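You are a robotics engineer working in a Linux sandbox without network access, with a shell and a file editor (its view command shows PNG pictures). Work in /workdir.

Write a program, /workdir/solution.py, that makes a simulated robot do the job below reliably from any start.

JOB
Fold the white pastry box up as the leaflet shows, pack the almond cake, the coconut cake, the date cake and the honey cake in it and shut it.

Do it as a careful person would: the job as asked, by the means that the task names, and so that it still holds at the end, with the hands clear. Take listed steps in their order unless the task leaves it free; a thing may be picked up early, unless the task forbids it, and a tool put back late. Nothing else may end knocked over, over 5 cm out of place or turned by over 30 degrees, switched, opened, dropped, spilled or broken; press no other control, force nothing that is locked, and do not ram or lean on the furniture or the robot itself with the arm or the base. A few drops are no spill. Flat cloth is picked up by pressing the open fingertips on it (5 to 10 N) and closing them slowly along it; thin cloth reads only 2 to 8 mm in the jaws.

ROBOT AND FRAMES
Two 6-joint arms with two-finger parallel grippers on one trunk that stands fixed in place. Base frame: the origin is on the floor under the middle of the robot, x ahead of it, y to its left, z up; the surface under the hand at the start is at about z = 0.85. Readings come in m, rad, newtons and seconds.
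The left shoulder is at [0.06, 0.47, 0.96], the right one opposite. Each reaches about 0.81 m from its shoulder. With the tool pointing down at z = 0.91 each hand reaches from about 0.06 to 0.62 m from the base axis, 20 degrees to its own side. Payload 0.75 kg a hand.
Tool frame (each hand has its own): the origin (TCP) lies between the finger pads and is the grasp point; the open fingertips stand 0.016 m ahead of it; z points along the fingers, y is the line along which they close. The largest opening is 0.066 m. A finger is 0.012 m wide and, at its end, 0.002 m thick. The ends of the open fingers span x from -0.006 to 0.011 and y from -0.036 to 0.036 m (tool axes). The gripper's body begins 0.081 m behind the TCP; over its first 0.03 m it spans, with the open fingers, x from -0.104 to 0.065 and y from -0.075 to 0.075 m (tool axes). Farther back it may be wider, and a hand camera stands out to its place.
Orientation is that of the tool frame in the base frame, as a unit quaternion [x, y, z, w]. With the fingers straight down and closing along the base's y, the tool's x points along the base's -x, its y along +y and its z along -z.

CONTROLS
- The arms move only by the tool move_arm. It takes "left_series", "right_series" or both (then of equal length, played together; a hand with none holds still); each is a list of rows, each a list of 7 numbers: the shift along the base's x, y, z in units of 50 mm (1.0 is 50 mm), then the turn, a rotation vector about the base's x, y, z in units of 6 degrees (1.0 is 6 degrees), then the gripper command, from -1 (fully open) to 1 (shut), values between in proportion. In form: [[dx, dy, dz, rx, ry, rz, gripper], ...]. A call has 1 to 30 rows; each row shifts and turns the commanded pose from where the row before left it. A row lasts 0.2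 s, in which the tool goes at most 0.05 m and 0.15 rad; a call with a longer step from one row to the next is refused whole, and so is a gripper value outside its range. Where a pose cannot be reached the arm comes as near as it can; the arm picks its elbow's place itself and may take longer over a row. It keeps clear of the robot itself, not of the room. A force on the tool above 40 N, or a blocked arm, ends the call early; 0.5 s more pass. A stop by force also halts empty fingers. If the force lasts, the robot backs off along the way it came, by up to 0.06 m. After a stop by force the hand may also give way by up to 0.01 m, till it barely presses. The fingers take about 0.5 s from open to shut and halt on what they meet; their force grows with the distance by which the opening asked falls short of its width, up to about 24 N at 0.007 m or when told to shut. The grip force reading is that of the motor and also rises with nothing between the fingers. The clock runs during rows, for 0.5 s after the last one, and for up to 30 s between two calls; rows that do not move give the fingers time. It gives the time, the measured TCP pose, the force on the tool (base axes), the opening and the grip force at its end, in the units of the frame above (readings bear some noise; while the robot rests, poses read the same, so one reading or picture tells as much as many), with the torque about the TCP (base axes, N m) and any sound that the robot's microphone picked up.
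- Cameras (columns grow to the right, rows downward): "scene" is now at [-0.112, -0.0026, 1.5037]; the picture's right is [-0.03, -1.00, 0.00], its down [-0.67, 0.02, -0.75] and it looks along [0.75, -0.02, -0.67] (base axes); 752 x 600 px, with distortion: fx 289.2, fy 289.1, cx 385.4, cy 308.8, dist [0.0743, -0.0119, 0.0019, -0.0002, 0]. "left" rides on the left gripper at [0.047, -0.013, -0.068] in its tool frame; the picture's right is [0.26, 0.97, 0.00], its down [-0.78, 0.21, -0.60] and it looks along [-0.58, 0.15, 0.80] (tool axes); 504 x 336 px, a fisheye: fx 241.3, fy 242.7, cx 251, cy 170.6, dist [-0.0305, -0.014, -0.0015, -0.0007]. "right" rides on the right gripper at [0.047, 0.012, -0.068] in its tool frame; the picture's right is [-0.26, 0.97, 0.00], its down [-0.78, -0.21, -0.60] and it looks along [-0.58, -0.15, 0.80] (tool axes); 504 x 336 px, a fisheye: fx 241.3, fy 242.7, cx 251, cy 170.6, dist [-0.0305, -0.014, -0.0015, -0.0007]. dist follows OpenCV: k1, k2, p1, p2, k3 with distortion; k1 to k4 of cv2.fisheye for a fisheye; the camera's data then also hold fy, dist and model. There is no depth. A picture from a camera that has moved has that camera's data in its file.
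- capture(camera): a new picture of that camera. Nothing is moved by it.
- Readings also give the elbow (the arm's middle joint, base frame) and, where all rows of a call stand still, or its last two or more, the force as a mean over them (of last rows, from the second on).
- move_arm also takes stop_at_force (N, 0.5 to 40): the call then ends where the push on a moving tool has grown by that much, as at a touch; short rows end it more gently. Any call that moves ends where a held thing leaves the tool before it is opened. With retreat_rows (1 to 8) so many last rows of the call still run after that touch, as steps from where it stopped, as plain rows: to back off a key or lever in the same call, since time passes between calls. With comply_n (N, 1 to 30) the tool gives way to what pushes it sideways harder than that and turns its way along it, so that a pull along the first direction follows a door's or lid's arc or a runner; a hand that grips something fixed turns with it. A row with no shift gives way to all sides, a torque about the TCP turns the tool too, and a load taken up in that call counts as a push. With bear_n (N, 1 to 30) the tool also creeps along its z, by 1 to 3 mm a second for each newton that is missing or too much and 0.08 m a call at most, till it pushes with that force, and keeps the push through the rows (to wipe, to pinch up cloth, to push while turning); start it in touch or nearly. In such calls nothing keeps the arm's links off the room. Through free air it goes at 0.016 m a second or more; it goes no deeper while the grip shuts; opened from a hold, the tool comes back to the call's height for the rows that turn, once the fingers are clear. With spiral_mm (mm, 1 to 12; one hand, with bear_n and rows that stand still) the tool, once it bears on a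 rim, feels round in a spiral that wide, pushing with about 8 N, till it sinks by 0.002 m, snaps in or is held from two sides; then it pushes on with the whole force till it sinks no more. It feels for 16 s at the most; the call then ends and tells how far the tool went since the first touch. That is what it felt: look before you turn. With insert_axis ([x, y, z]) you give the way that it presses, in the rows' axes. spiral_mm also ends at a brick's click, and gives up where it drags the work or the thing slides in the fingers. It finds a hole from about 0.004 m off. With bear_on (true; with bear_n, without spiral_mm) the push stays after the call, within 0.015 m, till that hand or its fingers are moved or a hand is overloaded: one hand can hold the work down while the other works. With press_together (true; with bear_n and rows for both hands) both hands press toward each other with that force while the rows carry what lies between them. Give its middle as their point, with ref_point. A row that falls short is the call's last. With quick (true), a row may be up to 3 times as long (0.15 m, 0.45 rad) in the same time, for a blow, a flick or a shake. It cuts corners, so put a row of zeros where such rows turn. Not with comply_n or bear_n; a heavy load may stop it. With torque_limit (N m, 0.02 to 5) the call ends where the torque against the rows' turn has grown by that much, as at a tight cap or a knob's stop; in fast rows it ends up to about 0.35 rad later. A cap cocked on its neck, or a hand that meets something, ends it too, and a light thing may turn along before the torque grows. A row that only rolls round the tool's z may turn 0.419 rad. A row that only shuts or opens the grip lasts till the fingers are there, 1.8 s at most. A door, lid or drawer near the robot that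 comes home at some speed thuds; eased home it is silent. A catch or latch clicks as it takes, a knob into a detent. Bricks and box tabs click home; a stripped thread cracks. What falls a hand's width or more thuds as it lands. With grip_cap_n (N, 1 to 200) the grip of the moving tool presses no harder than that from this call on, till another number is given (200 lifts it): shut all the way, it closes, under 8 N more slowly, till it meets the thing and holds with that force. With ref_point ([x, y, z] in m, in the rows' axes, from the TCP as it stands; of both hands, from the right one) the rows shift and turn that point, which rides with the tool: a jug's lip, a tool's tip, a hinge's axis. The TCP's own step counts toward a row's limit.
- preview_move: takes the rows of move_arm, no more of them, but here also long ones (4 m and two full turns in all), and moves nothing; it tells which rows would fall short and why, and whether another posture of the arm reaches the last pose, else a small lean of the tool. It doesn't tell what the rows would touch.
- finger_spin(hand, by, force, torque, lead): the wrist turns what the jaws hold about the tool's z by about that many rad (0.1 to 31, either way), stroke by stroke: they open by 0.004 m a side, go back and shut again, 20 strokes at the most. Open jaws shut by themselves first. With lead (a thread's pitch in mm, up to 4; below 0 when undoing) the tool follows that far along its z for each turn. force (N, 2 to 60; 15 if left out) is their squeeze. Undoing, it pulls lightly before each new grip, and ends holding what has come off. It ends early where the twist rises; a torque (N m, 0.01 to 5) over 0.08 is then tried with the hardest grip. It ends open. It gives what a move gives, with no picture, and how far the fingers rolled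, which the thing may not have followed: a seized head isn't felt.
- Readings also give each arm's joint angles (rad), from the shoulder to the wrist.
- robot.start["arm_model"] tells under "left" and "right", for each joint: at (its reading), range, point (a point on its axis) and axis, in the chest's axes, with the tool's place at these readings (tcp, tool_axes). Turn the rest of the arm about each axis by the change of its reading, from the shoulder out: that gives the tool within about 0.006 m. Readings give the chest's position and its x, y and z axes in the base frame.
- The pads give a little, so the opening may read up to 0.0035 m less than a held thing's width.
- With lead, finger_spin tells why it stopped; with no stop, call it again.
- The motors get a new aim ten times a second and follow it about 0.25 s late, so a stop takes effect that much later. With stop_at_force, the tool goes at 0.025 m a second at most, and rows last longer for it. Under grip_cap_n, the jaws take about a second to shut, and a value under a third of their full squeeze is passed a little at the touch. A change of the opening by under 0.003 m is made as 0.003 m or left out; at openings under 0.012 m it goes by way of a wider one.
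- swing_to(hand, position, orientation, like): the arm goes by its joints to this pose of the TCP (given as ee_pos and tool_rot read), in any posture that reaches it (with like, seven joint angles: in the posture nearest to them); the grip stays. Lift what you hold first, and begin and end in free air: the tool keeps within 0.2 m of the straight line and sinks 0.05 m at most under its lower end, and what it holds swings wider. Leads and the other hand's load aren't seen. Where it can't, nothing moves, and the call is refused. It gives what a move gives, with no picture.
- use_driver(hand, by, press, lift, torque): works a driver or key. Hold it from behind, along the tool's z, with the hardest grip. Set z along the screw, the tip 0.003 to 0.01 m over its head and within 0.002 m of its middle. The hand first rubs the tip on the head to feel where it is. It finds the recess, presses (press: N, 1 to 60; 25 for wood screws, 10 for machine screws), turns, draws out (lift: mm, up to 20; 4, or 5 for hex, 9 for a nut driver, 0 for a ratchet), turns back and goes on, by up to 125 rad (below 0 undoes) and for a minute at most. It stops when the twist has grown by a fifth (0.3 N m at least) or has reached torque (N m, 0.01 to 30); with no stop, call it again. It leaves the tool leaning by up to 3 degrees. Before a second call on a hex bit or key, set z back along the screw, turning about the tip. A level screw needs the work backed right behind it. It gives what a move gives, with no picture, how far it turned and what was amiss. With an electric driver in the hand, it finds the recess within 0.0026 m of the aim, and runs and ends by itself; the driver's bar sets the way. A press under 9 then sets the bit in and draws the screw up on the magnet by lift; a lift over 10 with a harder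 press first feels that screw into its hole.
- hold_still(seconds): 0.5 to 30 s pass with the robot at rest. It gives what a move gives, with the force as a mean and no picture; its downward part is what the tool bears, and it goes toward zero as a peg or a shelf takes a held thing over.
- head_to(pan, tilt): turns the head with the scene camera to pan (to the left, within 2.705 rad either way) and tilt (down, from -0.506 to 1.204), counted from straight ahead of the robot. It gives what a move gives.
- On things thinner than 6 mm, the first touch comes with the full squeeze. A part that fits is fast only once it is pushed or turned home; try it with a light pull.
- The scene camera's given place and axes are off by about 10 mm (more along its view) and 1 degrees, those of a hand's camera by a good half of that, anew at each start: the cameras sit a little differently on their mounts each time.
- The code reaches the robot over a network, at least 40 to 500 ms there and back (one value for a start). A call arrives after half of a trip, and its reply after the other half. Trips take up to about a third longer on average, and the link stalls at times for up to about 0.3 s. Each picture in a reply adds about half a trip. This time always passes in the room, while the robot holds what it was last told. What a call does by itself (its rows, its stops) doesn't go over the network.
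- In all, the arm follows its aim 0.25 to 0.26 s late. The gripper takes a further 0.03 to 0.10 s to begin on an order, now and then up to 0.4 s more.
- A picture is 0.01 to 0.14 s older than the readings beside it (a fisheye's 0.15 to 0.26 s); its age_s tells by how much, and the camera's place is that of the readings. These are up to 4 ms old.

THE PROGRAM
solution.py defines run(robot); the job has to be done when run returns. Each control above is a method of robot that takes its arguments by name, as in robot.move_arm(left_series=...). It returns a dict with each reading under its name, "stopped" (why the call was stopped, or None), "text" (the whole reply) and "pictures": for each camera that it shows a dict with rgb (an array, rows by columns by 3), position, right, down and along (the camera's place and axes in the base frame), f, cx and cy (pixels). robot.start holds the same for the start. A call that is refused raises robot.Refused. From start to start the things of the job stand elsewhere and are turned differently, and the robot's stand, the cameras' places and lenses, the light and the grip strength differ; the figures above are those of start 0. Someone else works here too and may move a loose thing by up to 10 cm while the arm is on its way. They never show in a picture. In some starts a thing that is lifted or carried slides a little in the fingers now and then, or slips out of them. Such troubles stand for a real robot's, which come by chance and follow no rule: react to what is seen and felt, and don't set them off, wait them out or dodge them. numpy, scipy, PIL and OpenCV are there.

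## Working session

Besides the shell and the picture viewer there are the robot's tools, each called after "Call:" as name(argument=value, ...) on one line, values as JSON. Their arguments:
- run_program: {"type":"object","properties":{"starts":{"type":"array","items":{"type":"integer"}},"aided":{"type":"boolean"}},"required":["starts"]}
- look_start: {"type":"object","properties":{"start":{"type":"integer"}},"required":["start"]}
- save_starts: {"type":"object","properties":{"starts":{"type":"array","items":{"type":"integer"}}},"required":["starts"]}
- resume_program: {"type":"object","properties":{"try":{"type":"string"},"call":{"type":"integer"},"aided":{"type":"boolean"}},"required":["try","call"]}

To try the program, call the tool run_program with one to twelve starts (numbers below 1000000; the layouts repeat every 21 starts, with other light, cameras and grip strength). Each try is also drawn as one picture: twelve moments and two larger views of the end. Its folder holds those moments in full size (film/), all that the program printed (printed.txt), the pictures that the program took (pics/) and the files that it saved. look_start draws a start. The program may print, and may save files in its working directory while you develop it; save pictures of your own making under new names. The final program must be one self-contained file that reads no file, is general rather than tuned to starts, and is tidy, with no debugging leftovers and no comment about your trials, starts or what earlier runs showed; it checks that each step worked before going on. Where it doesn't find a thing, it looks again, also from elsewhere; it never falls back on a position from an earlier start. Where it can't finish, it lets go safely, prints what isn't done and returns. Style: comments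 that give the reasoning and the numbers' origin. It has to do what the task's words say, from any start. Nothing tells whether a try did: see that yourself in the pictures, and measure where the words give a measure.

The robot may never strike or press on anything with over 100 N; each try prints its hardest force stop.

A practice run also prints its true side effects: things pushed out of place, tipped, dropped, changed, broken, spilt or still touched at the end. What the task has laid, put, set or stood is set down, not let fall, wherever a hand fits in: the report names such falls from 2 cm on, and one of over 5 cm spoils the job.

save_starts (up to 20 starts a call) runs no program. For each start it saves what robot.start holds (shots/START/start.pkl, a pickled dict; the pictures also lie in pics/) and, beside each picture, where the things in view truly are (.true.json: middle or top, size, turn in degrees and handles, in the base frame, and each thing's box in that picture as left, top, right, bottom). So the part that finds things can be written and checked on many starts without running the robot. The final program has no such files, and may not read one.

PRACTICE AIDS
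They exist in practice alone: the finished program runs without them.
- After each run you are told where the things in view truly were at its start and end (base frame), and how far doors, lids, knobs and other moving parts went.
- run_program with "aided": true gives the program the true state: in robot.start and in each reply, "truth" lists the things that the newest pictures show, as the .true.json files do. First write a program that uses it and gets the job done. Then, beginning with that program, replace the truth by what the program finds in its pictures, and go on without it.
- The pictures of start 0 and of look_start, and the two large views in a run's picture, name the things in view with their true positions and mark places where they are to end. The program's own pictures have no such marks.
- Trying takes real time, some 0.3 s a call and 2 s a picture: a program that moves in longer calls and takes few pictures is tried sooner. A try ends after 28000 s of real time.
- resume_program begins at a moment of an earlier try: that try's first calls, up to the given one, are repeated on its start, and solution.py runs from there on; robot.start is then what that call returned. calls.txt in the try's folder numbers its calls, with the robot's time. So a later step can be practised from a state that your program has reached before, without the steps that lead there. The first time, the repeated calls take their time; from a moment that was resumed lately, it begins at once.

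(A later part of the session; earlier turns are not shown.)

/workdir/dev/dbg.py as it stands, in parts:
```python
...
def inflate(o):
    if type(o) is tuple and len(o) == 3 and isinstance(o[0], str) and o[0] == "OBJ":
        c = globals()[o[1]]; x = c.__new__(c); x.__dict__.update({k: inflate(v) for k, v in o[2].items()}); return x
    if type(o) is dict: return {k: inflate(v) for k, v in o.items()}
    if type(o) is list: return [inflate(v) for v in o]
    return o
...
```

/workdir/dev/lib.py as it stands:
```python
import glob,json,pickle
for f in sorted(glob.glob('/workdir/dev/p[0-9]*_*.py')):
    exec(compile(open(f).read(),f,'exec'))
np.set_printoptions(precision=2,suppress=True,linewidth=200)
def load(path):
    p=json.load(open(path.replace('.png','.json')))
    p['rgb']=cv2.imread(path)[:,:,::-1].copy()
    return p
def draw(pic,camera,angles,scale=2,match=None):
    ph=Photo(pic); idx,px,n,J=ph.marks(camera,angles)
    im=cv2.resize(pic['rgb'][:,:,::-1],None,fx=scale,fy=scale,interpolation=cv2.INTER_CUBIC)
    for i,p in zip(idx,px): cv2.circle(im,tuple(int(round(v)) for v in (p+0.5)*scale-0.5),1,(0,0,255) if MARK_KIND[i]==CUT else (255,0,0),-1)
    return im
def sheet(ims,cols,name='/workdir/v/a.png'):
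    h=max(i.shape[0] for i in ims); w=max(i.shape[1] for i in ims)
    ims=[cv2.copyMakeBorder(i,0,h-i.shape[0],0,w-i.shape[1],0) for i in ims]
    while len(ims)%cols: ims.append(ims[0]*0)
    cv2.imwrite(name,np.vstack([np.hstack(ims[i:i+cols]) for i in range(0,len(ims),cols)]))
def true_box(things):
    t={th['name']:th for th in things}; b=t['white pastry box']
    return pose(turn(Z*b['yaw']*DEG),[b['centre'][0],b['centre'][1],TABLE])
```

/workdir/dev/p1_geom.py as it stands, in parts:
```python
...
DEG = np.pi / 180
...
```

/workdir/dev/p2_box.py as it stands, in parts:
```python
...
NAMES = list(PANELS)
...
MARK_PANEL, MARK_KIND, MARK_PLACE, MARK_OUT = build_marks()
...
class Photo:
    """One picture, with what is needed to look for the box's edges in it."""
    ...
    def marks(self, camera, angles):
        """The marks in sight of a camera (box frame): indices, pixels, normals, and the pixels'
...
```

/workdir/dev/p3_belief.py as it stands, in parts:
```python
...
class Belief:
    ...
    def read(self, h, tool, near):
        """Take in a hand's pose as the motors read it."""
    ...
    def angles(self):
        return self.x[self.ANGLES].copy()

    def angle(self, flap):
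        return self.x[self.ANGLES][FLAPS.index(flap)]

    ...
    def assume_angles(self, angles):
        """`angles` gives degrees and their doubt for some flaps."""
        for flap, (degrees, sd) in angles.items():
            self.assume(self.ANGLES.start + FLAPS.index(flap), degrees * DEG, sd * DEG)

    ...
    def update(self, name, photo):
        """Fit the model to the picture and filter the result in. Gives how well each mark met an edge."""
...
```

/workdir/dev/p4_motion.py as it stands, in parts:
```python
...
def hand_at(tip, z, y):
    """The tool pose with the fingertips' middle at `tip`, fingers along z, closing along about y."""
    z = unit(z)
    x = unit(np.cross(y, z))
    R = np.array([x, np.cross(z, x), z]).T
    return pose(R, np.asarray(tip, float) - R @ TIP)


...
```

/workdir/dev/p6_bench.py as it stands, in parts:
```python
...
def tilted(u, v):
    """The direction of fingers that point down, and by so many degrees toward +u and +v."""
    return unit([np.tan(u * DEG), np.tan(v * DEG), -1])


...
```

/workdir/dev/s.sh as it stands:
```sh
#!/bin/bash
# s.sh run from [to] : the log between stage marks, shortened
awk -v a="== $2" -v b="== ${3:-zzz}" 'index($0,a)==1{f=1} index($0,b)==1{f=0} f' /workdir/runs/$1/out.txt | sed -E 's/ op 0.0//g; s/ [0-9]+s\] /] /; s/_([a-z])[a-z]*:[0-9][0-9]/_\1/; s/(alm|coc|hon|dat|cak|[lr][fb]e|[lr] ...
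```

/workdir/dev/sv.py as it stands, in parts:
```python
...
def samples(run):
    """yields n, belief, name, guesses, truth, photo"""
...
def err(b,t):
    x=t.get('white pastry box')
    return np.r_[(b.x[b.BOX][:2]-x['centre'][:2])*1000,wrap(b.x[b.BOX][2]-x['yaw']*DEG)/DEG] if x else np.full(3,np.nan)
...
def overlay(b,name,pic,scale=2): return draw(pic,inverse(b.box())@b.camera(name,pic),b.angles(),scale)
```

Call:
run_program(starts=[28,29,31,35,36,38,39,41], aided=true)

```text
start 28: the program ran to its end; ended at 374 s after 188 calls; force stops 0; side effects: cake salver was pushed out of place; picture: runs/048_start28/film.png
truly, at the start (base frame, m): white pastry box middle [0.426, 0.175, 0.851], turned -82.0 degrees; almond cake middle [0.552, -0.214, 0.864], turned 43.0 degrees; white pastry box inside top [0.428, 0.176, 0.853], turned -82.0 degrees; coconut cake middle [0.554, -0.13, 0.864], turned -47.0 degrees; date cake middle [0.468, -0.211, 0.863], turned -47.0 degrees; honey cake middle [0.47, -0.127, 0.863], turned 43.0 degrees; white pastry box inner wall middle [0.277, 0.153, 0.851], turned to 0.0 degrees (shut 90.0, open 0.0); white pastry box wall top middle [0.303, 0.157, 0.851], turned to 0.0 degrees (shut 90.0, open 0.0); white pastry box right front ear middle [0.342, 0.052, 0.851], turned to -0.0 degrees (shut 90.0, open 0.0); white pastry box front wall middle [0.328, 0.161, 0.851], turned to -0.0 degrees (shut 90.0, open 0.0); cake salver middle [0.511, -0.171, 0.853], turned -2.0 degrees; white pastry box left front ear middle [0.31, 0.268, 0.851], turned to -0.0 degrees (shut 90.0, open 0.0); white pastry box right side middle [0.443, 0.067, 0.851], turned to 0.0 degrees (shut 90.0, open 0.0); white pastry box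 left side middle [0.41, 0.283, 0.851], turned to 0.0 degrees (shut 90.0, open 0.0); orange half middle [0.595, -0.325, 0.868], turned 83.0 degrees; white pastry box right back ear middle [0.54, 0.082, 0.851], turned to 0.0 degrees (shut 90.0, open 0.0)
truly, at the end (base frame, m): white pastry box middle [0.27, 0.092, 0.851], turned -90.0 degrees; almond cake middle [0.456, -0.266, 0.864], turned 44.0 degrees; white pastry box inside top [0.272, 0.092, 0.853], turned -90.0 degrees; coconut cake middle [0.458, -0.182, 0.864], turned -46.0 degrees; date cake middle [0.372, -0.264, 0.863], turned -46.0 degrees; honey cake middle [0.374, -0.18, 0.863], turned 44.0 degrees; white pastry box wall top middle [0.196, 0.091, 0.897], turned to 87.1 degrees (shut 90.0, open 0.0); white pastry box left side middle [0.269, 0.178, 0.874], turned to 89.3 degrees (shut 90.0, open 0.0); white pastry box inner wall middle [0.2, 0.091, 0.875], turned to 92.0 degrees (shut 90.0, open 0.0); white pastry box front wall middle [0.193, 0.091, 0.874], turned to 89.4 degrees (shut 90.0, open 0.0); white pastry box left lid wing middle [0.422, 0.175, 0.94], turned to 90.3 degrees (shut 90.0, open 0.0); white pastry box right side middle [0.271, 0.005, 0.874], turned to 90.4 degrees (shut 90.0, open 0.0); white pastry box left back ear middle [0.343, 0.153, 0.874], turned to 90.1 degrees (shut 90.0, open 0.0); white pastry box right back ear middle [0.344, 0.031, 0.874], turned to 88.7 degrees (shut 90.0, open 0.0); white pastry box right lid wing middle [0.423, 0.013, 0.94], turned to 98.0 degrees (shut 90.0, open 0.0); white pastry box lid middle [0.434, 0.093, 0.926], turned to 20.6 degrees (shut 90.0, open 0.0)
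truly, parts that move: white pastry box inner wall turns from 90 (shut) to 0 (open) degrees: 0 at the start, 0 to 128.9 on the way, 92 at the end; white pastry box wall top turns from 90 (shut) to 0 (open) degrees: 0 at the start, 0 to 88.4 on the way, 87.1 at the end; white pastry box right front ear turns from 90 (shut) to 0 (open) degrees: -0 at the start, -77.6 to 172 on the way, 89.6 at the end; white pastry box front wall turns from 90 (shut) to 0 (open) degrees: -0 at the start, -0 to 90.7 on the way, 89.4 at the end; white pastry box left front ear turns from 90 (shut) to 0 (open) degrees: -0 at the start, -78.9 to 172 on the way, 89.6 at the end; white pastry box right side turns from 90 (shut) to 0 (open) degrees: 0 at the start, 0 to 160.6 on the way, 90.4 at the end; white pastry box left side turns from 90 (shut) to 0 (open) degrees: 0 at the start, -0.1 to 161.5 on the way, 89.3 at the end; white pastry box right back ear turns from 90 (shut) to 0 (open) degrees: 0 at the start, -77.6 to 172.1 on the way, 88.7 at the end
TROUBLE the lid's tuck does not fold

start 29: the program ran to its end; ended at 488 s after 243 calls; force stops 0; side effects: none; picture: runs/048_start29/film.png
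truly, at the start (base frame, m): white pastry box middle [0.395, 0.179, 0.851], turned -104.0 degrees; almond cake middle [0.434, -0.194, 0.864], turned 74.0 degrees; white pastry box inside top [0.397, 0.179, 0.853], turned -104.0 degrees; coconut cake middle [0.393, -0.121, 0.864], turned -16.0 degrees; date cake middle [0.36, -0.235, 0.863], turned -16.0 degrees; honey cake middle [0.319, -0.162, 0.863], turned 74.0 degrees; white pastry box right front ear middle [0.271, 0.097, 0.851], turned to -0.0 degrees (shut 90.0, open 0.0); cake salver middle [0.377, -0.178, 0.853], turned 29.0 degrees; white pastry box right side middle [0.369, 0.073, 0.851], turned to 0.0 degrees (shut 90.0, open 0.0); white pastry box front wall middle [0.299, 0.203, 0.851], turned to -0.0 degrees (shut 90.0, open 0.0); white pastry box wall top middle [0.274, 0.209, 0.851], turned to -0.0 degrees (shut 90.0, open 0.0); white pastry box inner wall middle [0.249, 0.215, 0.851], turned to -0.0 degrees (shut 90.0, open 0.0); white pastry box right back ear middle [0.465, 0.05, 0.851], turned to 0.0 degrees (shut 90.0, open 0.0); white pastry box back wall middle [0.492, 0.156, 0.851], turned to -0.0 degrees (shut 90.0, open 0.0); white pastry box left front ear middle [0.322, 0.309, 0.851], turned to 0.0 degrees (shut 90.0, open 0.0); white pastry box left side middle [0.421, 0.285, 0.851], turned to 0.0 degrees (shut 90.0, open 0.0)
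truly, at the end (base frame, m): white pastry box middle [0.316, 0.1, 0.851], turned -91.0 degrees; white pastry box inside top [0.318, 0.1, 0.853], turned -91.0 degrees; white pastry box wall top middle [0.243, 0.101, 0.897], turned to 86.5 degrees (shut 90.0, open 0.0); white pastry box lid flap middle [0.251, 0.101, 0.877], turned to 86.4 degrees (shut 90.0, open 0.0); white pastry box front wall middle [0.24, 0.101, 0.874], turned to 89.4 degrees (shut 90.0, open 0.0); white pastry box inner wall middle [0.247, 0.101, 0.875], turned to 92.6 degrees (shut 90.0, open 0.0); white pastry box lid middle [0.324, 0.1, 0.896], turned to 93.1 degrees (shut 90.0, open 0.0); white pastry box left side middle [0.317, 0.187, 0.874], turned to 89.6 degrees (shut 90.0, open 0.0); white pastry box right lid wing middle [0.32, 0.02, 0.879], turned to 97.1 degrees (shut 90.0, open 0.0); white pastry box right side middle [0.316, 0.014, 0.874], turned to 90.5 degrees (shut 90.0, open 0.0); cake salver middle [0.377, -0.178, 0.853], turned 29.0 degrees; white pastry box back wall middle [0.394, 0.099, 0.874], turned to 87.2 degrees (shut 90.0, open 0.0); orange half middle [0.595, -0.325, 0.868], turned 83.0 degrees; orange half middle [0.68, -0.325, 0.868], turned 88.0 degrees; orange half middle [0.593, -0.409, 0.868], turned 85.0 degrees
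truly, parts that move: white pastry box right front ear turns from 90 (shut) to 0 (open) degrees: -0 at the start, -76.7 to 172 on the way, 89.6 at the end; white pastry box right side turns from 90 (shut) to 0 (open) degrees: 0 at the start, 0 to 160.3 on the way, 90.5 at the end; white pastry box front wall turns from 90 (shut) to 0 (open) degrees: -0 at the start, -0 to 90.6 on the way, 89.4 at the end; white pastry box wall top turns from 90 (shut) to 0 (open) degrees: -0 at the start, -0 to 88.3 on the way, 86.5 at the end; white pastry box inner wall turns from 90 (shut) to 0 (open) degrees: -0 at the start, -0 to 130.6 on the way, 92.6 at the end; white pastry box right back ear turns from 90 (shut) to 0 (open) degrees: 0 at the start, -76.6 to 172 on the way, 89.4 at the end; white pastry box back wall turns from 90 (shut) to 0 (open) degrees: -0 at the start, -2.3 to 90.5 on the way, 87.2 at the end; white pastry box left front ear turns from 90 (shut) to 0 (open) degrees: 0 at the start, -78.9 to 172 on the way, 89.6 at the end
DONE

start 31: the program ran to its end; ended at 372 s after 186 calls; force stops 0; side effects: cake salver was pushed out of place; picture: runs/048_start31/film.png
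truly, at the start (base frame, m): white pastry box middle [0.361, 0.221, 0.851], turned -79.0 degrees; almond cake middle [0.387, -0.041, 0.864], turned 172.0 degrees; white pastry box inside top [0.363, 0.222, 0.853], turned -79.0 degrees; coconut cake middle [0.319, -0.091, 0.864], turned 82.0 degrees; date cake middle [0.437, -0.108, 0.863], turned 82.0 degrees; honey cake middle [0.37, -0.158, 0.863], turned 172.0 degrees; cake salver middle [0.378, -0.1, 0.853], turned 127.0 degrees; white pastry box front wall middle [0.264, 0.202, 0.851], turned to -0.0 degrees (shut 90.0, open 0.0); white pastry box wall top middle [0.238, 0.197, 0.851], turned to -0.0 degrees (shut 90.0, open 0.0); white pastry box right side middle [0.382, 0.114, 0.851], turned to 0.0 degrees (shut 90.0, open 0.0); white pastry box right front ear middle [0.283, 0.095, 0.851], turned to 0.0 degrees (shut 90.0, open 0.0); white pastry box inner wall middle [0.213, 0.192, 0.851], turned to -0.0 degrees (shut 90.0, open 0.0); white pastry box back wall middle [0.459, 0.24, 0.851], turned to -0.0 degrees (shut 90.0, open 0.0); white pastry box left front ear middle [0.24, 0.308, 0.851], turned to -0.0 degrees (shut 90.0, open 0.0); white pastry box left side middle [0.34, 0.328, 0.851], turned to 0.0 degrees (shut 90.0, open 0.0); white pastry box right back ear middle [0.479, 0.133, 0.851], turned to 0.0 degrees (shut 90.0, open 0.0)
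truly, at the end (base frame, m): white pastry box middle [0.278, 0.094, 0.851], turned -90.0 degrees; almond cake middle [0.376, -0.113, 0.864], turned 175.0 degrees; white pastry box inside top [0.279, 0.094, 0.853], turned -90.0 degrees; coconut cake middle [0.312, -0.168, 0.864], turned 85.0 degrees; date cake middle [0.431, -0.177, 0.863], turned 85.0 degrees; honey cake middle [0.367, -0.232, 0.863], turned 175.0 degrees; white pastry box wall top middle [0.204, 0.093, 0.897], turned to 86.4 degrees (shut 90.0, open 0.0); white pastry box inner wall middle [0.208, 0.093, 0.875], turned to 92.7 degrees (shut 90.0, open 0.0); white pastry box left side middle [0.277, 0.18, 0.874], turned to 89.4 degrees (shut 90.0, open 0.0); white pastry box front wall middle [0.201, 0.093, 0.874], turned to 89.4 degrees (shut 90.0, open 0.0); white pastry box left lid wing middle [0.426, 0.176, 0.942], turned to 91.5 degrees (shut 90.0, open 0.0); white pastry box right side middle [0.278, 0.007, 0.874], turned to 89.8 degrees (shut 90.0, open 0.0); white pastry box left back ear middle [0.351, 0.155, 0.874], turned to 88.5 degrees (shut 90.0, open 0.0); white pastry box right back ear middle [0.352, 0.033, 0.874], turned to 88.9 degrees (shut 90.0, open 0.0); white pastry box right lid wing middle [0.427, 0.015, 0.942], turned to 97.7 degrees (shut 90.0, open 0.0); white pastry box lid flap middle [0.474, 0.095, 1.002], turned to 64.9 degrees (shut 90.0, open 0.0)
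truly, parts that move: white pastry box front wall turns from 90 (shut) to 0 (open) degrees: -0 at the start, -0 to 90.6 on the way, 89.4 at the end; white pastry box wall top turns from 90 (shut) to 0 (open) degrees: -0 at the start, -0 to 88.1 on the way, 86.4 at the end; white pastry box right side turns from 90 (shut) to 0 (open) degrees: 0 at the start, 0 to 159.6 on the way, 89.8 at the end; white pastry box right front ear turns from 90 (shut) to 0 (open) degrees: 0 at the start, -74.3 to 172 on the way, 89.6 at the end; white pastry box inner wall turns from 90 (shut) to 0 (open) degrees: -0 at the start, -0 to 128 on the way, 92.7 at the end; white pastry box back wall turns from 90 (shut) to 0 (open) degrees: -0 at the start, -2 to 72.8 on the way, 28.8 at the end; white pastry box left front ear turns from 90 (shut) to 0 (open) degrees: -0 at the start, -78.8 to 172 on the way, 89.6 at the end; white pastry box left side turns from 90 (shut) to 0 (open) degrees: 0 at the start, 0 to 161.3 on the way, 89.4 at the end
TROUBLE the lid's tuck does not fold

start 35: the program ran to its end; ended at 438 s after 191 calls; force stops 0; side effects: none; picture: runs/048_start35/film.png
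truly, at the start (base frame, m): white pastry box middle [0.435, 0.169, 0.851], turned -82.0 degrees; almond cake middle [0.428, -0.105, 0.864], turned 106.0 degrees; white pastry box inside top [0.437, 0.169, 0.853], turned -82.0 degrees; coconut cake middle [0.355, -0.064, 0.864], turned 16.0 degrees; date cake middle [0.388, -0.178, 0.863], turned 16.0 degrees; honey cake middle [0.314, -0.138, 0.863], turned 106.0 degrees; white pastry box inner wall middle [0.286, 0.147, 0.851], turned to 0.0 degrees (shut 90.0, open 0.0); white pastry box wall top middle [0.311, 0.151, 0.851], turned to 0.0 degrees (shut 90.0, open 0.0); white pastry box front wall middle [0.337, 0.155, 0.851], turned to -0.0 degrees (shut 90.0, open 0.0); white pastry box right front ear middle [0.35, 0.046, 0.851], turned to -0.0 degrees (shut 90.0, open 0.0); cake salver middle [0.371, -0.121, 0.853], turned 61.0 degrees; white pastry box left front ear middle [0.318, 0.262, 0.851], turned to -0.0 degrees (shut 90.0, open 0.0); white pastry box right side middle [0.451, 0.061, 0.851], turned to 0.0 degrees (shut 90.0, open 0.0); white pastry box left side middle [0.419, 0.277, 0.851], turned to 0.0 degrees (shut 90.0, open 0.0); white pastry box back wall middle [0.533, 0.183, 0.851], turned to -0.0 degrees (shut 90.0, open 0.0); white pastry box right back ear middle [0.548, 0.076, 0.851], turned to 0.0 degrees (shut 90.0, open 0.0)
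truly, at the end (base frame, m): white pastry box middle [0.273, 0.096, 0.851], turned -88.0 degrees; almond cake middle [0.427, -0.142, 0.864], turned 110.0 degrees; white pastry box inside top [0.275, 0.096, 0.853], turned -88.0 degrees; coconut cake middle [0.351, -0.106, 0.864], turned 20.0 degrees; date cake middle [0.392, -0.218, 0.863], turned 20.0 degrees; honey cake middle [0.316, -0.182, 0.863], turned 110.0 degrees; white pastry box wall top middle [0.2, 0.094, 0.897], turned to 87.8 degrees (shut 90.0, open 0.0); white pastry box inner wall middle [0.204, 0.094, 0.875], turned to 91.3 degrees (shut 90.0, open 0.0); white pastry box front wall middle [0.197, 0.094, 0.874], turned to 89.4 degrees (shut 90.0, open 0.0); white pastry box left side middle [0.271, 0.183, 0.874], turned to 89.3 degrees (shut 90.0, open 0.0); white pastry box left lid wing middle [0.423, 0.182, 0.94], turned to 90.2 degrees (shut 90.0, open 0.0); white pastry box right side middle [0.276, 0.01, 0.874], turned to 90.4 degrees (shut 90.0, open 0.0); white pastry box right back ear middle [0.348, 0.037, 0.874], turned to 91.0 degrees (shut 90.0, open 0.0); white pastry box left back ear middle [0.344, 0.159, 0.874], turned to 90.8 degrees (shut 90.0, open 0.0); white pastry box right lid wing middle [0.427, 0.021, 0.94], turned to 98.2 degrees (shut 90.0, open 0.0); white pastry box lid middle [0.436, 0.1, 0.927], turned to 22.1 degrees (shut 90.0, open 0.0)
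truly, parts that move: white pastry box inner wall turns from 90 (shut) to 0 (open) degrees: 0 at the start, 0 to 131.2 on the way, 91.3 at the end; white pastry box wall top turns from 90 (shut) to 0 (open) degrees: 0 at the start, 0 to 89.3 on the way, 87.8 at the end; white pastry box front wall turns from 90 (shut) to 0 (open) degrees: -0 at the start, -0 to 90.6 on the way, 89.4 at the end; white pastry box right front ear turns from 90 (shut) to 0 (open) degrees: -0 at the start, -76 to 172 on the way, 89.6 at the end; white pastry box left front ear turns from 90 (shut) to 0 (open) degrees: -0 at the start, -78.9 to 172 on the way, 89.6 at the end; white pastry box right side turns from 90 (shut) to 0 (open) degrees: 0 at the start, 0 to 160.1 on the way, 90.4 at the end; white pastry box left side turns from 90 (shut) to 0 (open) degrees: 0 at the start, 0 to 161.2 on the way, 89.3 at the end; white pastry box back wall turns from 90 (shut) to 0 (open) degrees: -0 at the start, -2.2 to 71.7 on the way, 27.4 at the end
TROUBLE the lid's tuck does not fold

start 36: the program ran to its end; ended at 384 s after 194 calls; force stops 0; side effects: none; picture: runs/048_start36/film.png
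truly, at the start (base frame, m): white pastry box middle [0.403, 0.186, 0.851], turned -96.0 degrees; almond cake middle [0.338, -0.177, 0.864], turned -34.0 degrees; white pastry box inside top [0.405, 0.186, 0.853], turned -96.0 degrees; coconut cake middle [0.42, -0.162, 0.864], turned -124.0 degrees; date cake middle [0.322, -0.095, 0.863], turned -124.0 degrees; honey cake middle [0.405, -0.079, 0.863], turned -34.0 degrees; cake salver middle [0.371, -0.128, 0.853], turned -79.0 degrees; white pastry box right front ear middle [0.291, 0.088, 0.851], turned to -0.0 degrees (shut 90.0, open 0.0); white pastry box wall top middle [0.279, 0.199, 0.851], turned to -0.0 degrees (shut 90.0, open 0.0); white pastry box inner wall middle [0.253, 0.202, 0.851], turned to -0.0 degrees (shut 90.0, open 0.0); white pastry box front wall middle [0.304, 0.196, 0.851], turned to -0.0 degrees (shut 90.0, open 0.0); white pastry box right side middle [0.392, 0.077, 0.851], turned to 0.0 degrees (shut 90.0, open 0.0); white pastry box left front ear middle [0.313, 0.305, 0.851], turned to -0.0 degrees (shut 90.0, open 0.0); white pastry box right back ear middle [0.49, 0.067, 0.851], turned to 0.0 degrees (shut 90.0, open 0.0); white pastry box left side middle [0.414, 0.294, 0.851], turned to 0.0 degrees (shut 90.0, open 0.0); white pastry box back wall middle [0.502, 0.175, 0.851], turned to -0.0 degrees (shut 90.0, open 0.0)
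truly, at the end (base frame, m): white pastry box middle [0.269, 0.093, 0.851], turned -89.0 degrees; almond cake middle [0.342, -0.219, 0.864], turned -32.0 degrees; white pastry box inside top [0.271, 0.093, 0.853], turned -89.0 degrees; coconut cake middle [0.424, -0.2, 0.864], turned -122.0 degrees; date cake middle [0.323, -0.137, 0.863], turned -122.0 degrees; honey cake middle [0.405, -0.118, 0.863], turned -32.0 degrees; white pastry box wall top middle [0.196, 0.092, 0.897], turned to 86.5 degrees (shut 90.0, open 0.0); white pastry box inner wall middle [0.2, 0.092, 0.875], turned to 92.6 degrees (shut 90.0, open 0.0); white pastry box front wall middle [0.192, 0.092, 0.874], turned to 89.4 degrees (shut 90.0, open 0.0); white pastry box left side middle [0.268, 0.18, 0.874], turned to 89.0 degrees (shut 90.0, open 0.0); white pastry box left lid wing middle [0.421, 0.176, 0.941], turned to 89.9 degrees (shut 90.0, open 0.0); white pastry box left front ear middle [0.195, 0.15, 0.875], turned to 89.6 degrees (shut 90.0, open 0.0); white pastry box right side middle [0.27, 0.007, 0.874], turned to 90.4 degrees (shut 90.0, open 0.0); white pastry box left back ear middle [0.342, 0.155, 0.874], turned to 89.8 degrees (shut 90.0, open 0.0); white pastry box right back ear middle [0.343, 0.033, 0.874], turned to 89.8 degrees (shut 90.0, open 0.0); white pastry box right lid wing middle [0.423, 0.015, 0.941], turned to 97.8 degrees (shut 90.0, open 0.0)
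truly, parts that move: white pastry box right front ear turns from 90 (shut) to 0 (open) degrees: -0 at the start, -76.9 to 172 on the way, 89.6 at the end; white pastry box wall top turns from 90 (shut) to 0 (open) degrees: -0 at the start, -0 to 87.8 on the way, 86.5 at the end; white pastry box inner wall turns from 90 (shut) to 0 (open) degrees: -0 at the start, -0 to 130.2 on the way, 92.6 at the end; white pastry box front wall turns from 90 (shut) to 0 (open) degrees: -0 at the start, -0 to 90.6 on the way, 89.4 at the end; white pastry box right side turns from 90 (shut) to 0 (open) degrees: 0 at the start, 0 to 160.4 on the way, 90.4 at the end; white pastry box left front ear turns from 90 (shut) to 0 (open) degrees: -0 at the start, -78.9 to 172 on the way, 89.6 at the end; white pastry box right back ear turns from 90 (shut) to 0 (open) degrees: 0 at the start, -76.9 to 172 on the way, 89.8 at the end; white pastry box left side turns from 90 (shut) to 0 (open) degrees: 0 at the start, 0 to 161.2 on the way, 89 at the end
TROUBLE the lid's tuck does not fold

start 38: the program ran to its end; ended at 393 s after 186 calls; force stops 0; side effects: cake salver was pushed out of place; picture: runs/048_start38/film.png
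truly, at the start (base frame, m): white pastry box middle [0.431, 0.286, 0.851], turned -103.0 degrees; almond cake middle [0.483, -0.041, 0.864], turned 130.0 degrees; white pastry box inside top [0.432, 0.286, 0.853], turned -103.0 degrees; coconut cake middle [0.399, -0.033, 0.864], turned 40.0 degrees; date cake middle [0.475, -0.124, 0.863], turned 40.0 degrees; honey cake middle [0.391, -0.117, 0.863], turned 130.0 degrees; white pastry box right front ear middle [0.307, 0.203, 0.851], turned to -0.0 degrees (shut 90.0, open 0.0); white pastry box right side middle [0.406, 0.18, 0.851], turned to 0.0 degrees (shut 90.0, open 0.0); white pastry box front wall middle [0.334, 0.309, 0.851], turned to -0.0 degrees (shut 90.0, open 0.0); white pastry box wall top middle [0.309, 0.315, 0.851], turned to -0.0 degrees (shut 90.0, open 0.0); white pastry box inner wall middle [0.284, 0.321, 0.851], turned to -0.0 degrees (shut 90.0, open 0.0); white pastry box right back ear middle [0.502, 0.157, 0.851], turned to 0.0 degrees (shut 90.0, open 0.0); white pastry box back wall middle [0.527, 0.263, 0.851], turned to -0.0 degrees (shut 90.0, open 0.0); cake salver middle [0.437, -0.079, 0.853], turned 85.0 degrees; white pastry box left front ear middle [0.357, 0.415, 0.851], turned to -0.0 degrees (shut 90.0, open 0.0); white pastry box left side middle [0.456, 0.392, 0.851], turned to 0.0 degrees (shut 90.0, open 0.0)
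truly, at the end (base frame, m): white pastry box middle [0.288, 0.109, 0.851], turned -87.0 degrees; almond cake middle [0.449, -0.105, 0.864], turned 137.0 degrees; white pastry box inside top [0.29, 0.109, 0.853], turned -87.0 degrees; coconut cake middle [0.365, -0.108, 0.864], turned 47.0 degrees; date cake middle [0.452, -0.189, 0.863], turned 47.0 degrees; honey cake middle [0.367, -0.192, 0.863], turned 137.0 degrees; white pastry box wall top middle [0.215, 0.105, 0.897], turned to 85.3 degrees (shut 90.0, open 0.0); white pastry box inner wall middle [0.219, 0.105, 0.875], turned to 93.8 degrees (shut 90.0, open 0.0); white pastry box left side middle [0.284, 0.196, 0.874], turned to 89.6 degrees (shut 90.0, open 0.0); white pastry box front wall middle [0.212, 0.105, 0.874], turned to 89.4 degrees (shut 90.0, open 0.0); white pastry box right side middle [0.293, 0.022, 0.874], turned to 88.9 degrees (shut 90.0, open 0.0); white pastry box right front ear middle [0.218, 0.047, 0.875], turned to 89.6 degrees (shut 90.0, open 0.0); white pastry box right back ear middle [0.365, 0.052, 0.874], turned to 90.2 degrees (shut 90.0, open 0.0); white pastry box left back ear middle [0.358, 0.175, 0.874], turned to 89.8 degrees (shut 90.0, open 0.0); white pastry box back wall middle [0.388, 0.115, 0.852], turned to 2.1 degrees (shut 90.0, open 0.0); white pastry box left lid wing middle [0.463, 0.201, 0.903], turned to 92.4 degrees (shut 90.0, open 0.0)
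truly, parts that move: white pastry box right front ear turns from 90 (shut) to 0 (open) degrees: -0 at the start, -73.3 to 172 on the way, 89.6 at the end; white pastry box right side turns from 90 (shut) to 0 (open) degrees: 0 at the start, 0 to 159.3 on the way, 88.9 at the end; white pastry box front wall turns from 90 (shut) to 0 (open) degrees: -0 at the start, -0 to 90.6 on the way, 89.4 at the end; white pastry box wall top turns from 90 (shut) to 0 (open) degrees: -0 at the start, -0 to 86.7 on the way, 85.3 at the end; white pastry box inner wall turns from 90 (shut) to 0 (open) degrees: -0 at the start, -0 to 130.5 on the way, 93.8 at the end; white pastry box right back ear turns from 90 (shut) to 0 (open) degrees: 0 at the start, -73.2 to 172 on the way, 90.2 at the end; white pastry box back wall turns from 90 (shut) to 0 (open) degrees: -0 at the start, -2.4 to 15.9 on the way, 2.1 at the end; white pastry box left front ear turns from 90 (shut) to 0 (open) degrees: -0 at the start, -78.9 to 172 on the way, 89.6 at the end
TROUBLE the lid's tuck does not fold

start 39: the program ran to its end; ended at 514 s after 262 calls; force stops 0; side effects: none; picture: runs/048_start39/film.png
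truly, at the start (base frame, m): white pastry box middle [0.369, 0.182, 0.851], turned -122.0 degrees; almond cake middle [0.434, -0.145, 0.864], turned 76.0 degrees; white pastry box inside top [0.371, 0.181, 0.853], turned -122.0 degrees; coconut cake middle [0.391, -0.072, 0.864], turned -14.0 degrees; date cake middle [0.362, -0.187, 0.863], turned -14.0 degrees; honey cake middle [0.319, -0.115, 0.863], turned 76.0 degrees; cake salver middle [0.376, -0.13, 0.853], turned 31.0 degrees; white pastry box right front ear middle [0.225, 0.145, 0.851], turned to -0.0 degrees (shut 90.0, open 0.0); white pastry box right side middle [0.311, 0.09, 0.851], turned to 0.0 degrees (shut 90.0, open 0.0); white pastry box front wall middle [0.285, 0.236, 0.851], turned to -0.0 degrees (shut 90.0, open 0.0); white pastry box wall top middle [0.264, 0.25, 0.851], turned to -0.0 degrees (shut 90.0, open 0.0); white pastry box right back ear middle [0.394, 0.037, 0.851], turned to 0.0 degrees (shut 90.0, open 0.0); white pastry box inner wall middle [0.242, 0.263, 0.851], turned to -0.0 degrees (shut 90.0, open 0.0); white pastry box back wall middle [0.453, 0.129, 0.851], turned to -0.0 degrees (shut 90.0, open 0.0); white pastry box right lid wing middle [0.481, -0.007, 0.851], turned to 0.0 degrees (shut 90.0, open 0.0); white pastry box left front ear middle [0.342, 0.329, 0.851], turned to -0.0 degrees (shut 90.0, open 0.0)
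truly, at the end (base frame, m): white pastry box middle [0.322, 0.11, 0.851], turned -93.0 degrees; white pastry box inside top [0.324, 0.11, 0.853], turned -93.0 degrees; white pastry box wall top middle [0.249, 0.114, 0.897], turned to 88.2 degrees (shut 90.0, open 0.0); white pastry box front wall middle [0.245, 0.114, 0.874], turned to 89.3 degrees (shut 90.0, open 0.0); white pastry box inner wall middle [0.253, 0.113, 0.875], turned to 90.9 degrees (shut 90.0, open 0.0); white pastry box lid flap middle [0.257, 0.113, 0.875], turned to 85.6 degrees (shut 90.0, open 0.0); white pastry box lid middle [0.329, 0.109, 0.895], turned to 94.0 degrees (shut 90.0, open 0.0); white pastry box left side middle [0.327, 0.196, 0.874], turned to 89.8 degrees (shut 90.0, open 0.0); cake salver middle [0.381, -0.122, 0.853], turned 31.0 degrees; white pastry box right lid wing middle [0.323, 0.03, 0.878], turned to 97.6 degrees (shut 90.0, open 0.0); white pastry box right side middle [0.318, 0.023, 0.874], turned to 89.8 degrees (shut 90.0, open 0.0); white pastry box back wall middle [0.4, 0.106, 0.874], turned to 87.3 degrees (shut 90.0, open 0.0); orange half middle [0.595, -0.325, 0.868], turned 83.0 degrees; orange half middle [0.593, -0.409, 0.868], turned 85.0 degrees; orange half middle [0.68, -0.325, 0.868], turned 88.0 degrees; orange middle [0.551, -0.501, 0.886]
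truly, parts that move: white pastry box right front ear turns from 90 (shut) to 0 (open) degrees: -0 at the start, -75.9 to 172 on the way, 89.6 at the end; white pastry box right side turns from 90 (shut) to 0 (open) degrees: 0 at the start, 0 to 160.1 on the way, 89.8 at the end; white pastry box front wall turns from 90 (shut) to 0 (open) degrees: -0 at the start, -0 to 90.6 on the way, 89.3 at the end; white pastry box wall top turns from 90 (shut) to 0 (open) degrees: -0 at the start, -0 to 90.1 on the way, 88.2 at the end; white pastry box right back ear turns from 90 (shut) to 0 (open) degrees: 0 at the start, -75.9 to 172 on the way, 89.4 at the end; white pastry box inner wall turns from 90 (shut) to 0 (open) degrees: -0 at the start, -0 to 128.9 on the way, 90.9 at the end; white pastry box back wall turns from 90 (shut) to 0 (open) degrees: -0 at the start, -2.2 to 90.6 on the way, 87.3 at the end; white pastry box right lid wing turns from 90 (shut) to 0 (open) degrees: 0 at the start, 0 to 172 on the way, 97.6 at the end
DONE

start 41: the program ran to its end; ended at 531 s after 268 calls; force stops 0; side effects: none; picture: runs/048_start41/film.png
truly, at the start (base frame, m): white pastry box middle [0.36, 0.277, 0.851], turned -88.0 degrees; almond cake middle [0.458, 0.008, 0.864], turned -135.0 degrees; white pastry box inside top [0.362, 0.277, 0.853], turned -88.0 degrees; coconut cake middle [0.458, -0.076, 0.864], turned 135.0 degrees; date cake middle [0.542, 0.008, 0.863], turned 135.0 degrees; honey cake middle [0.542, -0.076, 0.863], turned -135.0 degrees; white pastry box right side middle [0.363, 0.168, 0.851], turned to 0.0 degrees (shut 90.0, open 0.0); white pastry box right front ear middle [0.261, 0.165, 0.851], turned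 to 0.0 degrees (shut 90.0, open 0.0); white pastry box right back ear middle [0.462, 0.171, 0.851], turned to 0.0 degrees (shut 90.0, open 0.0); white pastry box front wall middle [0.261, 0.275, 0.851], turned to -0.0 degrees (shut 90.0, open 0.0); white pastry box back wall middle [0.459, 0.28, 0.851], turned to -0.0 degrees (shut 90.0, open 0.0); white pastry box wall top middle [0.235, 0.274, 0.851], turned to -0.0 degrees (shut 90.0, open 0.0); white pastry box inner wall middle [0.209, 0.273, 0.851], turned to -0.0 degrees (shut 90.0, open 0.0); white pastry box left side middle [0.357, 0.387, 0.851], turned to 0.0 degrees (shut 90.0, open 0.0); white pastry box left front ear middle [0.255, 0.383, 0.851], turned to -0.0 degrees (shut 90.0, open 0.0); white pastry box left back ear middle [0.455, 0.389, 0.851], turned to 0.0 degrees (shut 90.0, open 0.0)
truly, at the end (base frame, m): white pastry box middle [0.315, 0.109, 0.851], turned -91.0 degrees; white pastry box inside top [0.317, 0.109, 0.853], turned -91.0 degrees; white pastry box wall top middle [0.242, 0.11, 0.897], turned to 86.4 degrees (shut 90.0, open 0.0); white pastry box front wall middle [0.239, 0.11, 0.874], turned to 89.4 degrees (shut 90.0, open 0.0); white pastry box lid flap middle [0.25, 0.11, 0.875], turned to 85.8 degrees (shut 90.0, open 0.0); white pastry box lid middle [0.322, 0.108, 0.895], turned to 93.9 degrees (shut 90.0, open 0.0); white pastry box left side middle [0.317, 0.195, 0.874], turned to 89.8 degrees (shut 90.0, open 0.0); cake salver middle [0.51, -0.026, 0.853], turned -179.0 degrees; white pastry box right lid wing middle [0.318, 0.028, 0.878], turned to 94.5 degrees (shut 90.0, open 0.0); white pastry box right side middle [0.314, 0.022, 0.874], turned to 89.7 degrees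 (shut 90.0, open 0.0); white pastry box back wall middle [0.393, 0.107, 0.874], turned to 87.3 degrees (shut 90.0, open 0.0); orange half middle [0.595, -0.225, 0.868], turned 84.0 degrees; orange half middle [0.68, -0.224, 0.868], turned 88.0 degrees; orange half middle [0.593, -0.309, 0.868], turned 85.0 degrees; orange half middle [0.678, -0.309, 0.868], turned 82.0 degrees; orange middle [0.551, -0.4, 0.886]
truly, parts that move: white pastry box right side turns from 90 (shut) to 0 (open) degrees: 0 at the start, 0 to 159.6 on the way, 89.7 at the end; white pastry box right front ear turns from 90 (shut) to 0 (open) degrees: 0 at the start, -74.4 to 172 on the way, 89.6 at the end; white pastry box right back ear turns from 90 (shut) to 0 (open) degrees: 0 at the start, -74.3 to 172 on the way, 89.4 at the end; white pastry box front wall turns from 90 (shut) to 0 (open) degrees: -0 at the start, -0 to 90.6 on the way, 89.4 at the end; white pastry box back wall turns from 90 (shut) to 0 (open) degrees: -0 at the start, -2.3 to 90.6 on the way, 87.3 at the end; white pastry box wall top turns from 90 (shut) to 0 (open) degrees: -0 at the start, -0 to 88.3 on the way, 86.4 at the end; white pastry box inner wall turns from 90 (shut) to 0 (open) degrees: -0 at the start, -0 to 130.5 on the way, 92.7 at the end; white pastry box left side turns from 90 (shut) to 0 (open) degrees: 0 at the start, 0 to 161.4 on the way, 89.8 at the end
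DONE
```

```bash
cd /workdir; for s in 28 31 35 36 38; do echo "-- $s"; dev/s.sh 048_start$s raise_lid | grep -E "see|bend_t0[0-9]|raise_l.*op 2|==" | grep -v "bend_t.. L.*op 50" | cut -c1-135 | head -13; done
```

```text
-- 28
== raise_lid call 156
  (158) see left 0.72 0.1s err 0,2,0
[161] raise_l97 L -81,201,49 off -2,3,6 F 1,2,6 op 2.0 R 1,-16,2 off 1,-1,-2 F -5,3,13 | lw=90 li=10
[162] raise_l99 L -85,37,122 off -6,8,3 F 3,5,0 op 2.0 | box=266,98,-86 ba=73 lw=89 li=25
[163] raise_l00 L -79,118,117 off 1,-5,-4 F -4,-6,-3 op 2.0 | box=271,95,-90 lw=90 li=33
  (166) see left 0.68 0.2s err 1,0,0
== bend_tuck call 166
  (173) see left 0.70 0.3s err 1,0,0
  (179) see left 0.70 0.3s err 1,0,1
  (185) see left 0.70 0.3s err 1,0,0
-- 31
== raise_lid call 154
  (156) see left 0.65 0.1s err -6,4,1
[159] raise_l97 L -81,200,50 off -2,4,5 F -1,2,6 op 2.1 R 1,-18,1 off 1,-3,-3 F -3,2,14 | lw=93 li=13
[160] raise_l99 L -83,33,120 off -4,7,1 F 2,4,0 op 2.1 | box=276,99,-87 lw=92 li=28
[161] raise_l00 L -80,116,118 off -1,-4,-3 F -5,-7,-2 op 2.1 | box=279,97,-89 li=35
  (164) see left 0.74 0.3s err -5,5,0
== bend_tuck call 164
  (171) see left 0.74 0.2s err -4,4,1
  (177) see left 0.75 0.3s err -4,4,1
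  (183) see left 0.75 0.3s err -3,4,1
-- 35
== raise_lid call 159
  (161) see left 0.57 2.1s err 0,2,0
  (169) see left 0.68 0.3s err 0,0,0
== bend_tuck call 169
  (176) see left 0.71 0.2s err 0,-1,1 ba 27/24
  (182) see left 0.70 0.2s err 0,-2,1 ba 31/28
  (188) see left 0.69 0.3s err 0,-2,0
-- 36
== raise_lid call 162
  (164) see left 0.64 0.1s err 3,1,1 rw 101/98
[167] raise_l97 L -80,200,46 off -1,2,4 F 0,3,7 op 2.0 R 2,-18,3 off 2,-3,-1 F -2,0,14 | lw=91 li=13
[168] raise_l99 L -84,37,123 off -5,7,2 F 4,5,0 op 2.0 | box=266,98,-87 ba=80 lw=89 li=18
[169] raise_l00 L -77,118,116 off 2,-6,-4 F -5,-7,-3 op 2.0 | box=270,96,-90 lw=90 li=32
  (172) see left 0.80 0.3s err 3,0,1
== bend_tuck call 172
  (179) see left 0.79 0.3s err 3,-1,1
  (185) see left 0.79 0.3s err 3,-1,1
  (191) see left 0.80 0.3s err 3,-1,1
-- 38
== raise_lid call 153
  (155) see left 0.80 0.1s err 2,-5,0 rw 86/81
[158] raise_l97 L -80,201,46 off -1,3,6 F -1,0,4 op 2.3 R 3,-20,1 off 3,-5,-3 F -2,1,15 | lw=93 li=12
[159] raise_l99 L -81,33,125 off -3,3,4 F 3,5,1 op 2.3 | box=295,108,-87/t12 li=53
[160] raise_l00 L -81,123,119 off -2,-1,-2 F -5,-6,-1 op 2.1 | box=296,107,-88/t5 lw=92 li=37
  (163) see left 0.68 0.2s err -3,1,-1 ba 31/16
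== bend_tuck call 163
  (170) see left 0.64 0.3s err -4,3,-2 ba 29/12
  (176) see left 0.62 0.3s err -6,4,-1 ba 25/6
  (183) see left 0.62 0.3s err -6,4,-1 ba 23/2
```

```bash
cd /workdir && W=150 dev/s.sh 048_start28 bend_tuck | head -14;  W=150 dev/s.sh 048_start29 bend_tuck pack | head -12; W=150 dev/s.sh 048_start38 raise_lid | head -13; grep -h -E "bend_tuck:.* op [0-9]\.[0-9] " runs/045*/out.txt | cut -c1-120 | awk 'NR%3==1'
```

```text
== bend_tuck call 166
[167] bend_t33 L -49,4,186 off 1,0,-1 F 6,3,1 op 19.6 | box=271,94,-90 ba=74
[168] bend_t35 L -50,22,188 off 0,1,0 F 6,4,2 op 2.0 | ba=71 tu=-4
[169] bend_t37 L -49,226,96 off 1,-3,-3 F 0,-2,2 op 2.0 | li=15 tu=127
[170] bend_t39 L -50,186,157 off 0,0,1 F -5,-5,-2 op 49.5 | li=22 tu=65
[171] bend_t42 L -140,128,207 off 0,2,1 F 4,3,3 op 49.5 | ba=26
[172] view_l81 L -129,-1,151 off 1,-1,1 F 3,3,1 op 68.2 |
  (173) see left 0.70 0.3s err 1,0,0
[174] bend_t33 L -51,3,186 off -1,-1,0 F 6,3,2 op 19.6 | ba=29
[175] bend_t35 L -51,23,188 off -1,1,0 F 6,3,1 |
[176] bend_t41 L -51,23,189 off -1,0,0 F 3,1,0 op 49.8 |
[177] bend_t42 L -140,-34,241 off 0,3,3 F 3,1,2 op 49.8 |
[178] view_l81 L -130,1,149 off 0,1,-1 F 1,0,3 op 68.2 | box=270,94,-90
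  (179) see left 0.70 0.3s err 1,0,1
== bend_tuck call 158
[159] bend_t33 L -50,12,187 off 0,1,-2 F 6,4,3 op 19.9 | ba=69
[160] bend_t35 L -51,28,190 off -1,1,0 F 1,0,4 op 2.0 | ba=65 tu=-5
[161] bend_t37 L -46,228,91 off 4,-5,-3 F 1,-3,2 op 2.3 | box=268,91,-88 lw=94 li=14 tu=126
[162] bend_t39 L -50,191,155 off 0,0,1 F -5,-5,-2 op 49.7 | box=267,91,-88 li=23 tu=65
[163] bend_t42 L -140,133,203 off 0,2,0 F 4,3,2 op 49.7 | ba=25
[164] view_l81 L -130,0,149 off 0,0,-1 F 3,4,1 op 68.3 |
  (165) see left 0.70 0.3s err 1,-1,0
[167] fold_l56 R 150,-30,89 off 0,0,-1 F -6,3,-1 | box=267,90,-88
== raise_lid call 153
[154] raise_l94 L -78,196,73 off 1,-2,2 F 0,1,2 op 35.2 |
  (155) see left 0.80 0.1s err 2,-5,0 rw 86/81
[156] pin_f12 R 29,-1,112 off -1,-1,2 F 6,-2,-1 |
[157] hold:1130 R 3,-20,2 off 3,-5,-2 F 0,0,9 |
[158] raise_l97 L -80,201,46 off -1,3,6 F -1,0,4 op 2.3 R 3,-20,1 off 3,-5,-3 F -2,1,15 | lw=93 li=12
[159] raise_l99 L -81,33,125 off -3,3,4 F 3,5,1 op 2.3 | box=295,108,-87/t12 li=53
[160] raise_l00 L -81,123,119 off -2,-1,-2 F -5,-6,-1 op 2.1 | box=296,107,-88/t5 lw=92 li=37
[161] raise_l02 L -97,79,166 off 2,-1,-4 F 3,4,1 op 35.2 | box=295,107,-88/t9
[162] view_l81 L -129,1,151 off 1,1,1 F 4,2,1 op 68.4 | ba=16
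  (163) see left 0.68 0.2s err -3,1,-1 ba 31/16
== bend_tuck call 163
[164] bend_t33 L -49,24,195 off 1,3,3 F 5,4,3 op 20.1 | box=293,108,-88/t17 li=53
[154 305s] bend_tuck:1611 L -51,24,191 off -1,2,3 F 7,4,3 op 2.0 | ba=72 tu=-2  
[169 356s] bend_tuck:1613 L -50,225,101 off 0,-3,0 F 1,-1,2 op 2.1 | li=18 tu=124  
[159 348s] bend_tuck:1611 L -50,18,187 off 0,-1,0 F 5,3,2 op 1.9 | ba=75 tu=-4  
[201 387s] bend_tuck:1613 L -49,227,97 off 1,-2,-2 F 1,-2,1 op 2.3 | li=15 tu=126  
[159 308s] bend_tuck:1611 L -52,24,189 off -2,3,1 F 6,3,3 op 1.9 | tu=-4  
[192 358s] bend_tuck:1613 L -52,226,100 off -2,-1,-2 F 0,-2,1 op 2.1 | box=304,99,-89 li=18 tu=125  
```

```bash
cd /workdir && cat > dev/t1.py <<'E'
exec(open('/workdir/dev/sv.py').read())
ims=[]
for run,k in (('048_start28',173),('048_start31',171),('048_start29',165)):
  for n,fb,name,guesses,t,f in samples(run):
    if n!=k: continue
    pic=load(f); ph=Photo(pic)
    for g in guesses[:2]:
        b=inflate(fb); b.assume_angles(g); m=b.update(name,ph)
        print(run,round((m-.45).sum()),len(m),err(b,t),round(b.angle('tuck')/DEG))
        if g is guesses[0]: ims.append(overlay(b,name,pic,1.3))
sheet(ims,3)
E
python3 dev/t1.py
```

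```text
048_start28 62 272 [0.81 0.17 0.37] 63
048_start28 67 270 [0.71 0.33 0.46] 4
048_start31 82 292 [-3.82  4.28  0.66] 64
048_start31 83 288 [-3.74  4.33  0.64] 5
048_start29 62 247 [ 0.94 -1.04  0.44] 65
048_start29 62 245 [ 0.93 -0.99  0.47] 5
```

View /workdir/v/a.png

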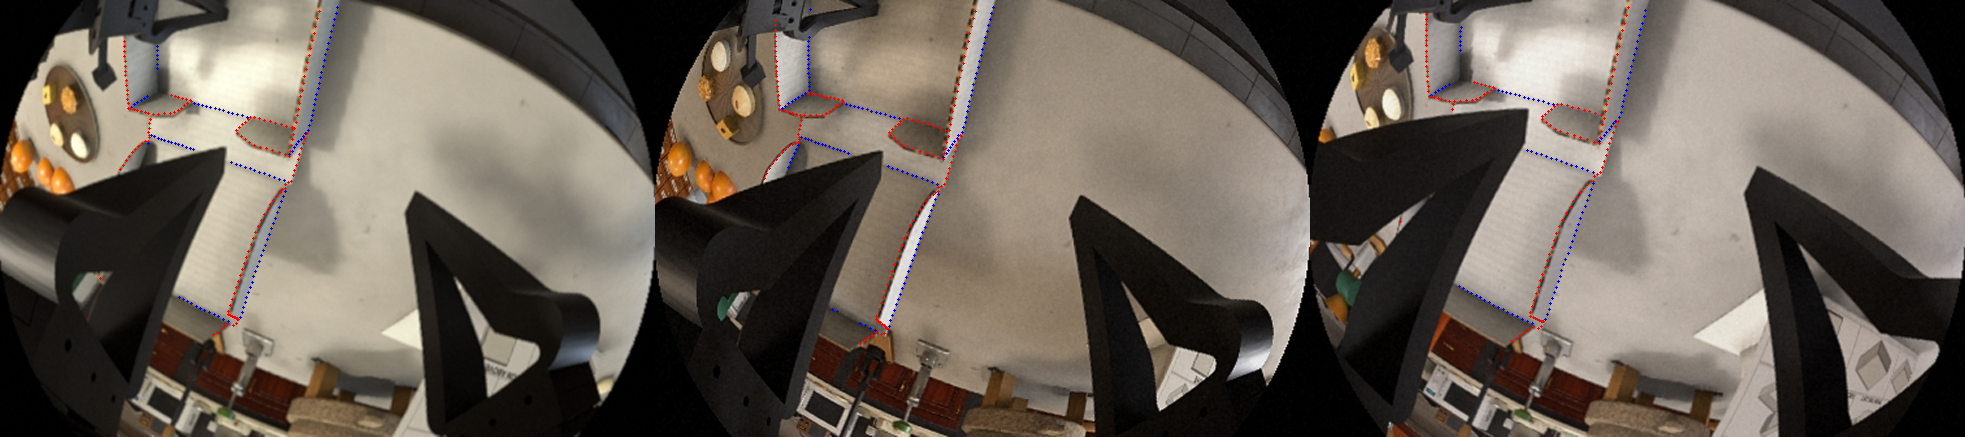

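```bash
cd /workdir && cat > dev/t7.py <<'E'
exec(open('/workdir/dev/sv.py').read())
for n,fb,name,guesses,t,f in samples('048_start29'):
    if n==165: break
b=inflate(fb); pic=load(f); ph=Photo(pic)
from scipy.ndimage import label
m=(ph.blind>0); m[290:,150:380]=0; m[:60,100:250]=0; ph.blind=m.astype(np.float32)
res=[]; k=NAMES.index('tuck')
def ang(back,lid,tuck):
    b.assume_angles({'back':(back,1),'lid':(lid,1),'tuck':(tuck,1)}); return b.angles()
A=[ang(28,21,65),ang(33,22,5),ang(47,45,65)]
for tu,tw in ((-.13,.17),(-.13,.21),(-.1,.21),(-.07,.23)):
  for tv in (-.03,0,.03,.06):
    for a in (20,30):
      for c in (10,20,30):
        cam=hand_at((tu,tv,tw),tilted(a,c),-X)@b.mount['left']; r=[]
        for an in A:
            i=ph.marks(cam,an)[0]; r+=[int((MARK_PANEL[i]==k).sum()),len(i)]
        res.append((min(r[::2]),min(r[1::2]),tu,tv,tw,a,c,r))
for r in sorted(res,key=lambda r:-(min(r[0],55)*4+r[1]))[:8]: print(r)
E
python3 dev/t7.py
```

```text
(57, 395, -0.1, 0.06, 0.21, 30, 20, [59, 398, 57, 395, 63, 404])
(56, 394, -0.1, 0.06, 0.21, 30, 10, [58, 398, 56, 394, 59, 404])
(61, 372, -0.07, 0.03, 0.23, 30, 20, [70, 398, 70, 398, 61, 372])
(45, 405, -0.13, 0.06, 0.21, 30, 20, [47, 405, 45, 406, 64, 423])
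(57, 363, -0.1, 0.06, 0.21, 30, 30, [58, 364, 57, 363, 65, 370])
(40, 418, -0.13, 0.03, 0.21, 30, 20, [55, 419, 53, 418, 40, 421])
(44, 402, -0.13, 0.06, 0.21, 30, 10, [46, 402, 44, 403, 59, 418])
(47, 390, -0.1, 0.06, 0.21, 20, 10, [47, 390, 47, 393, 47, 402])
```

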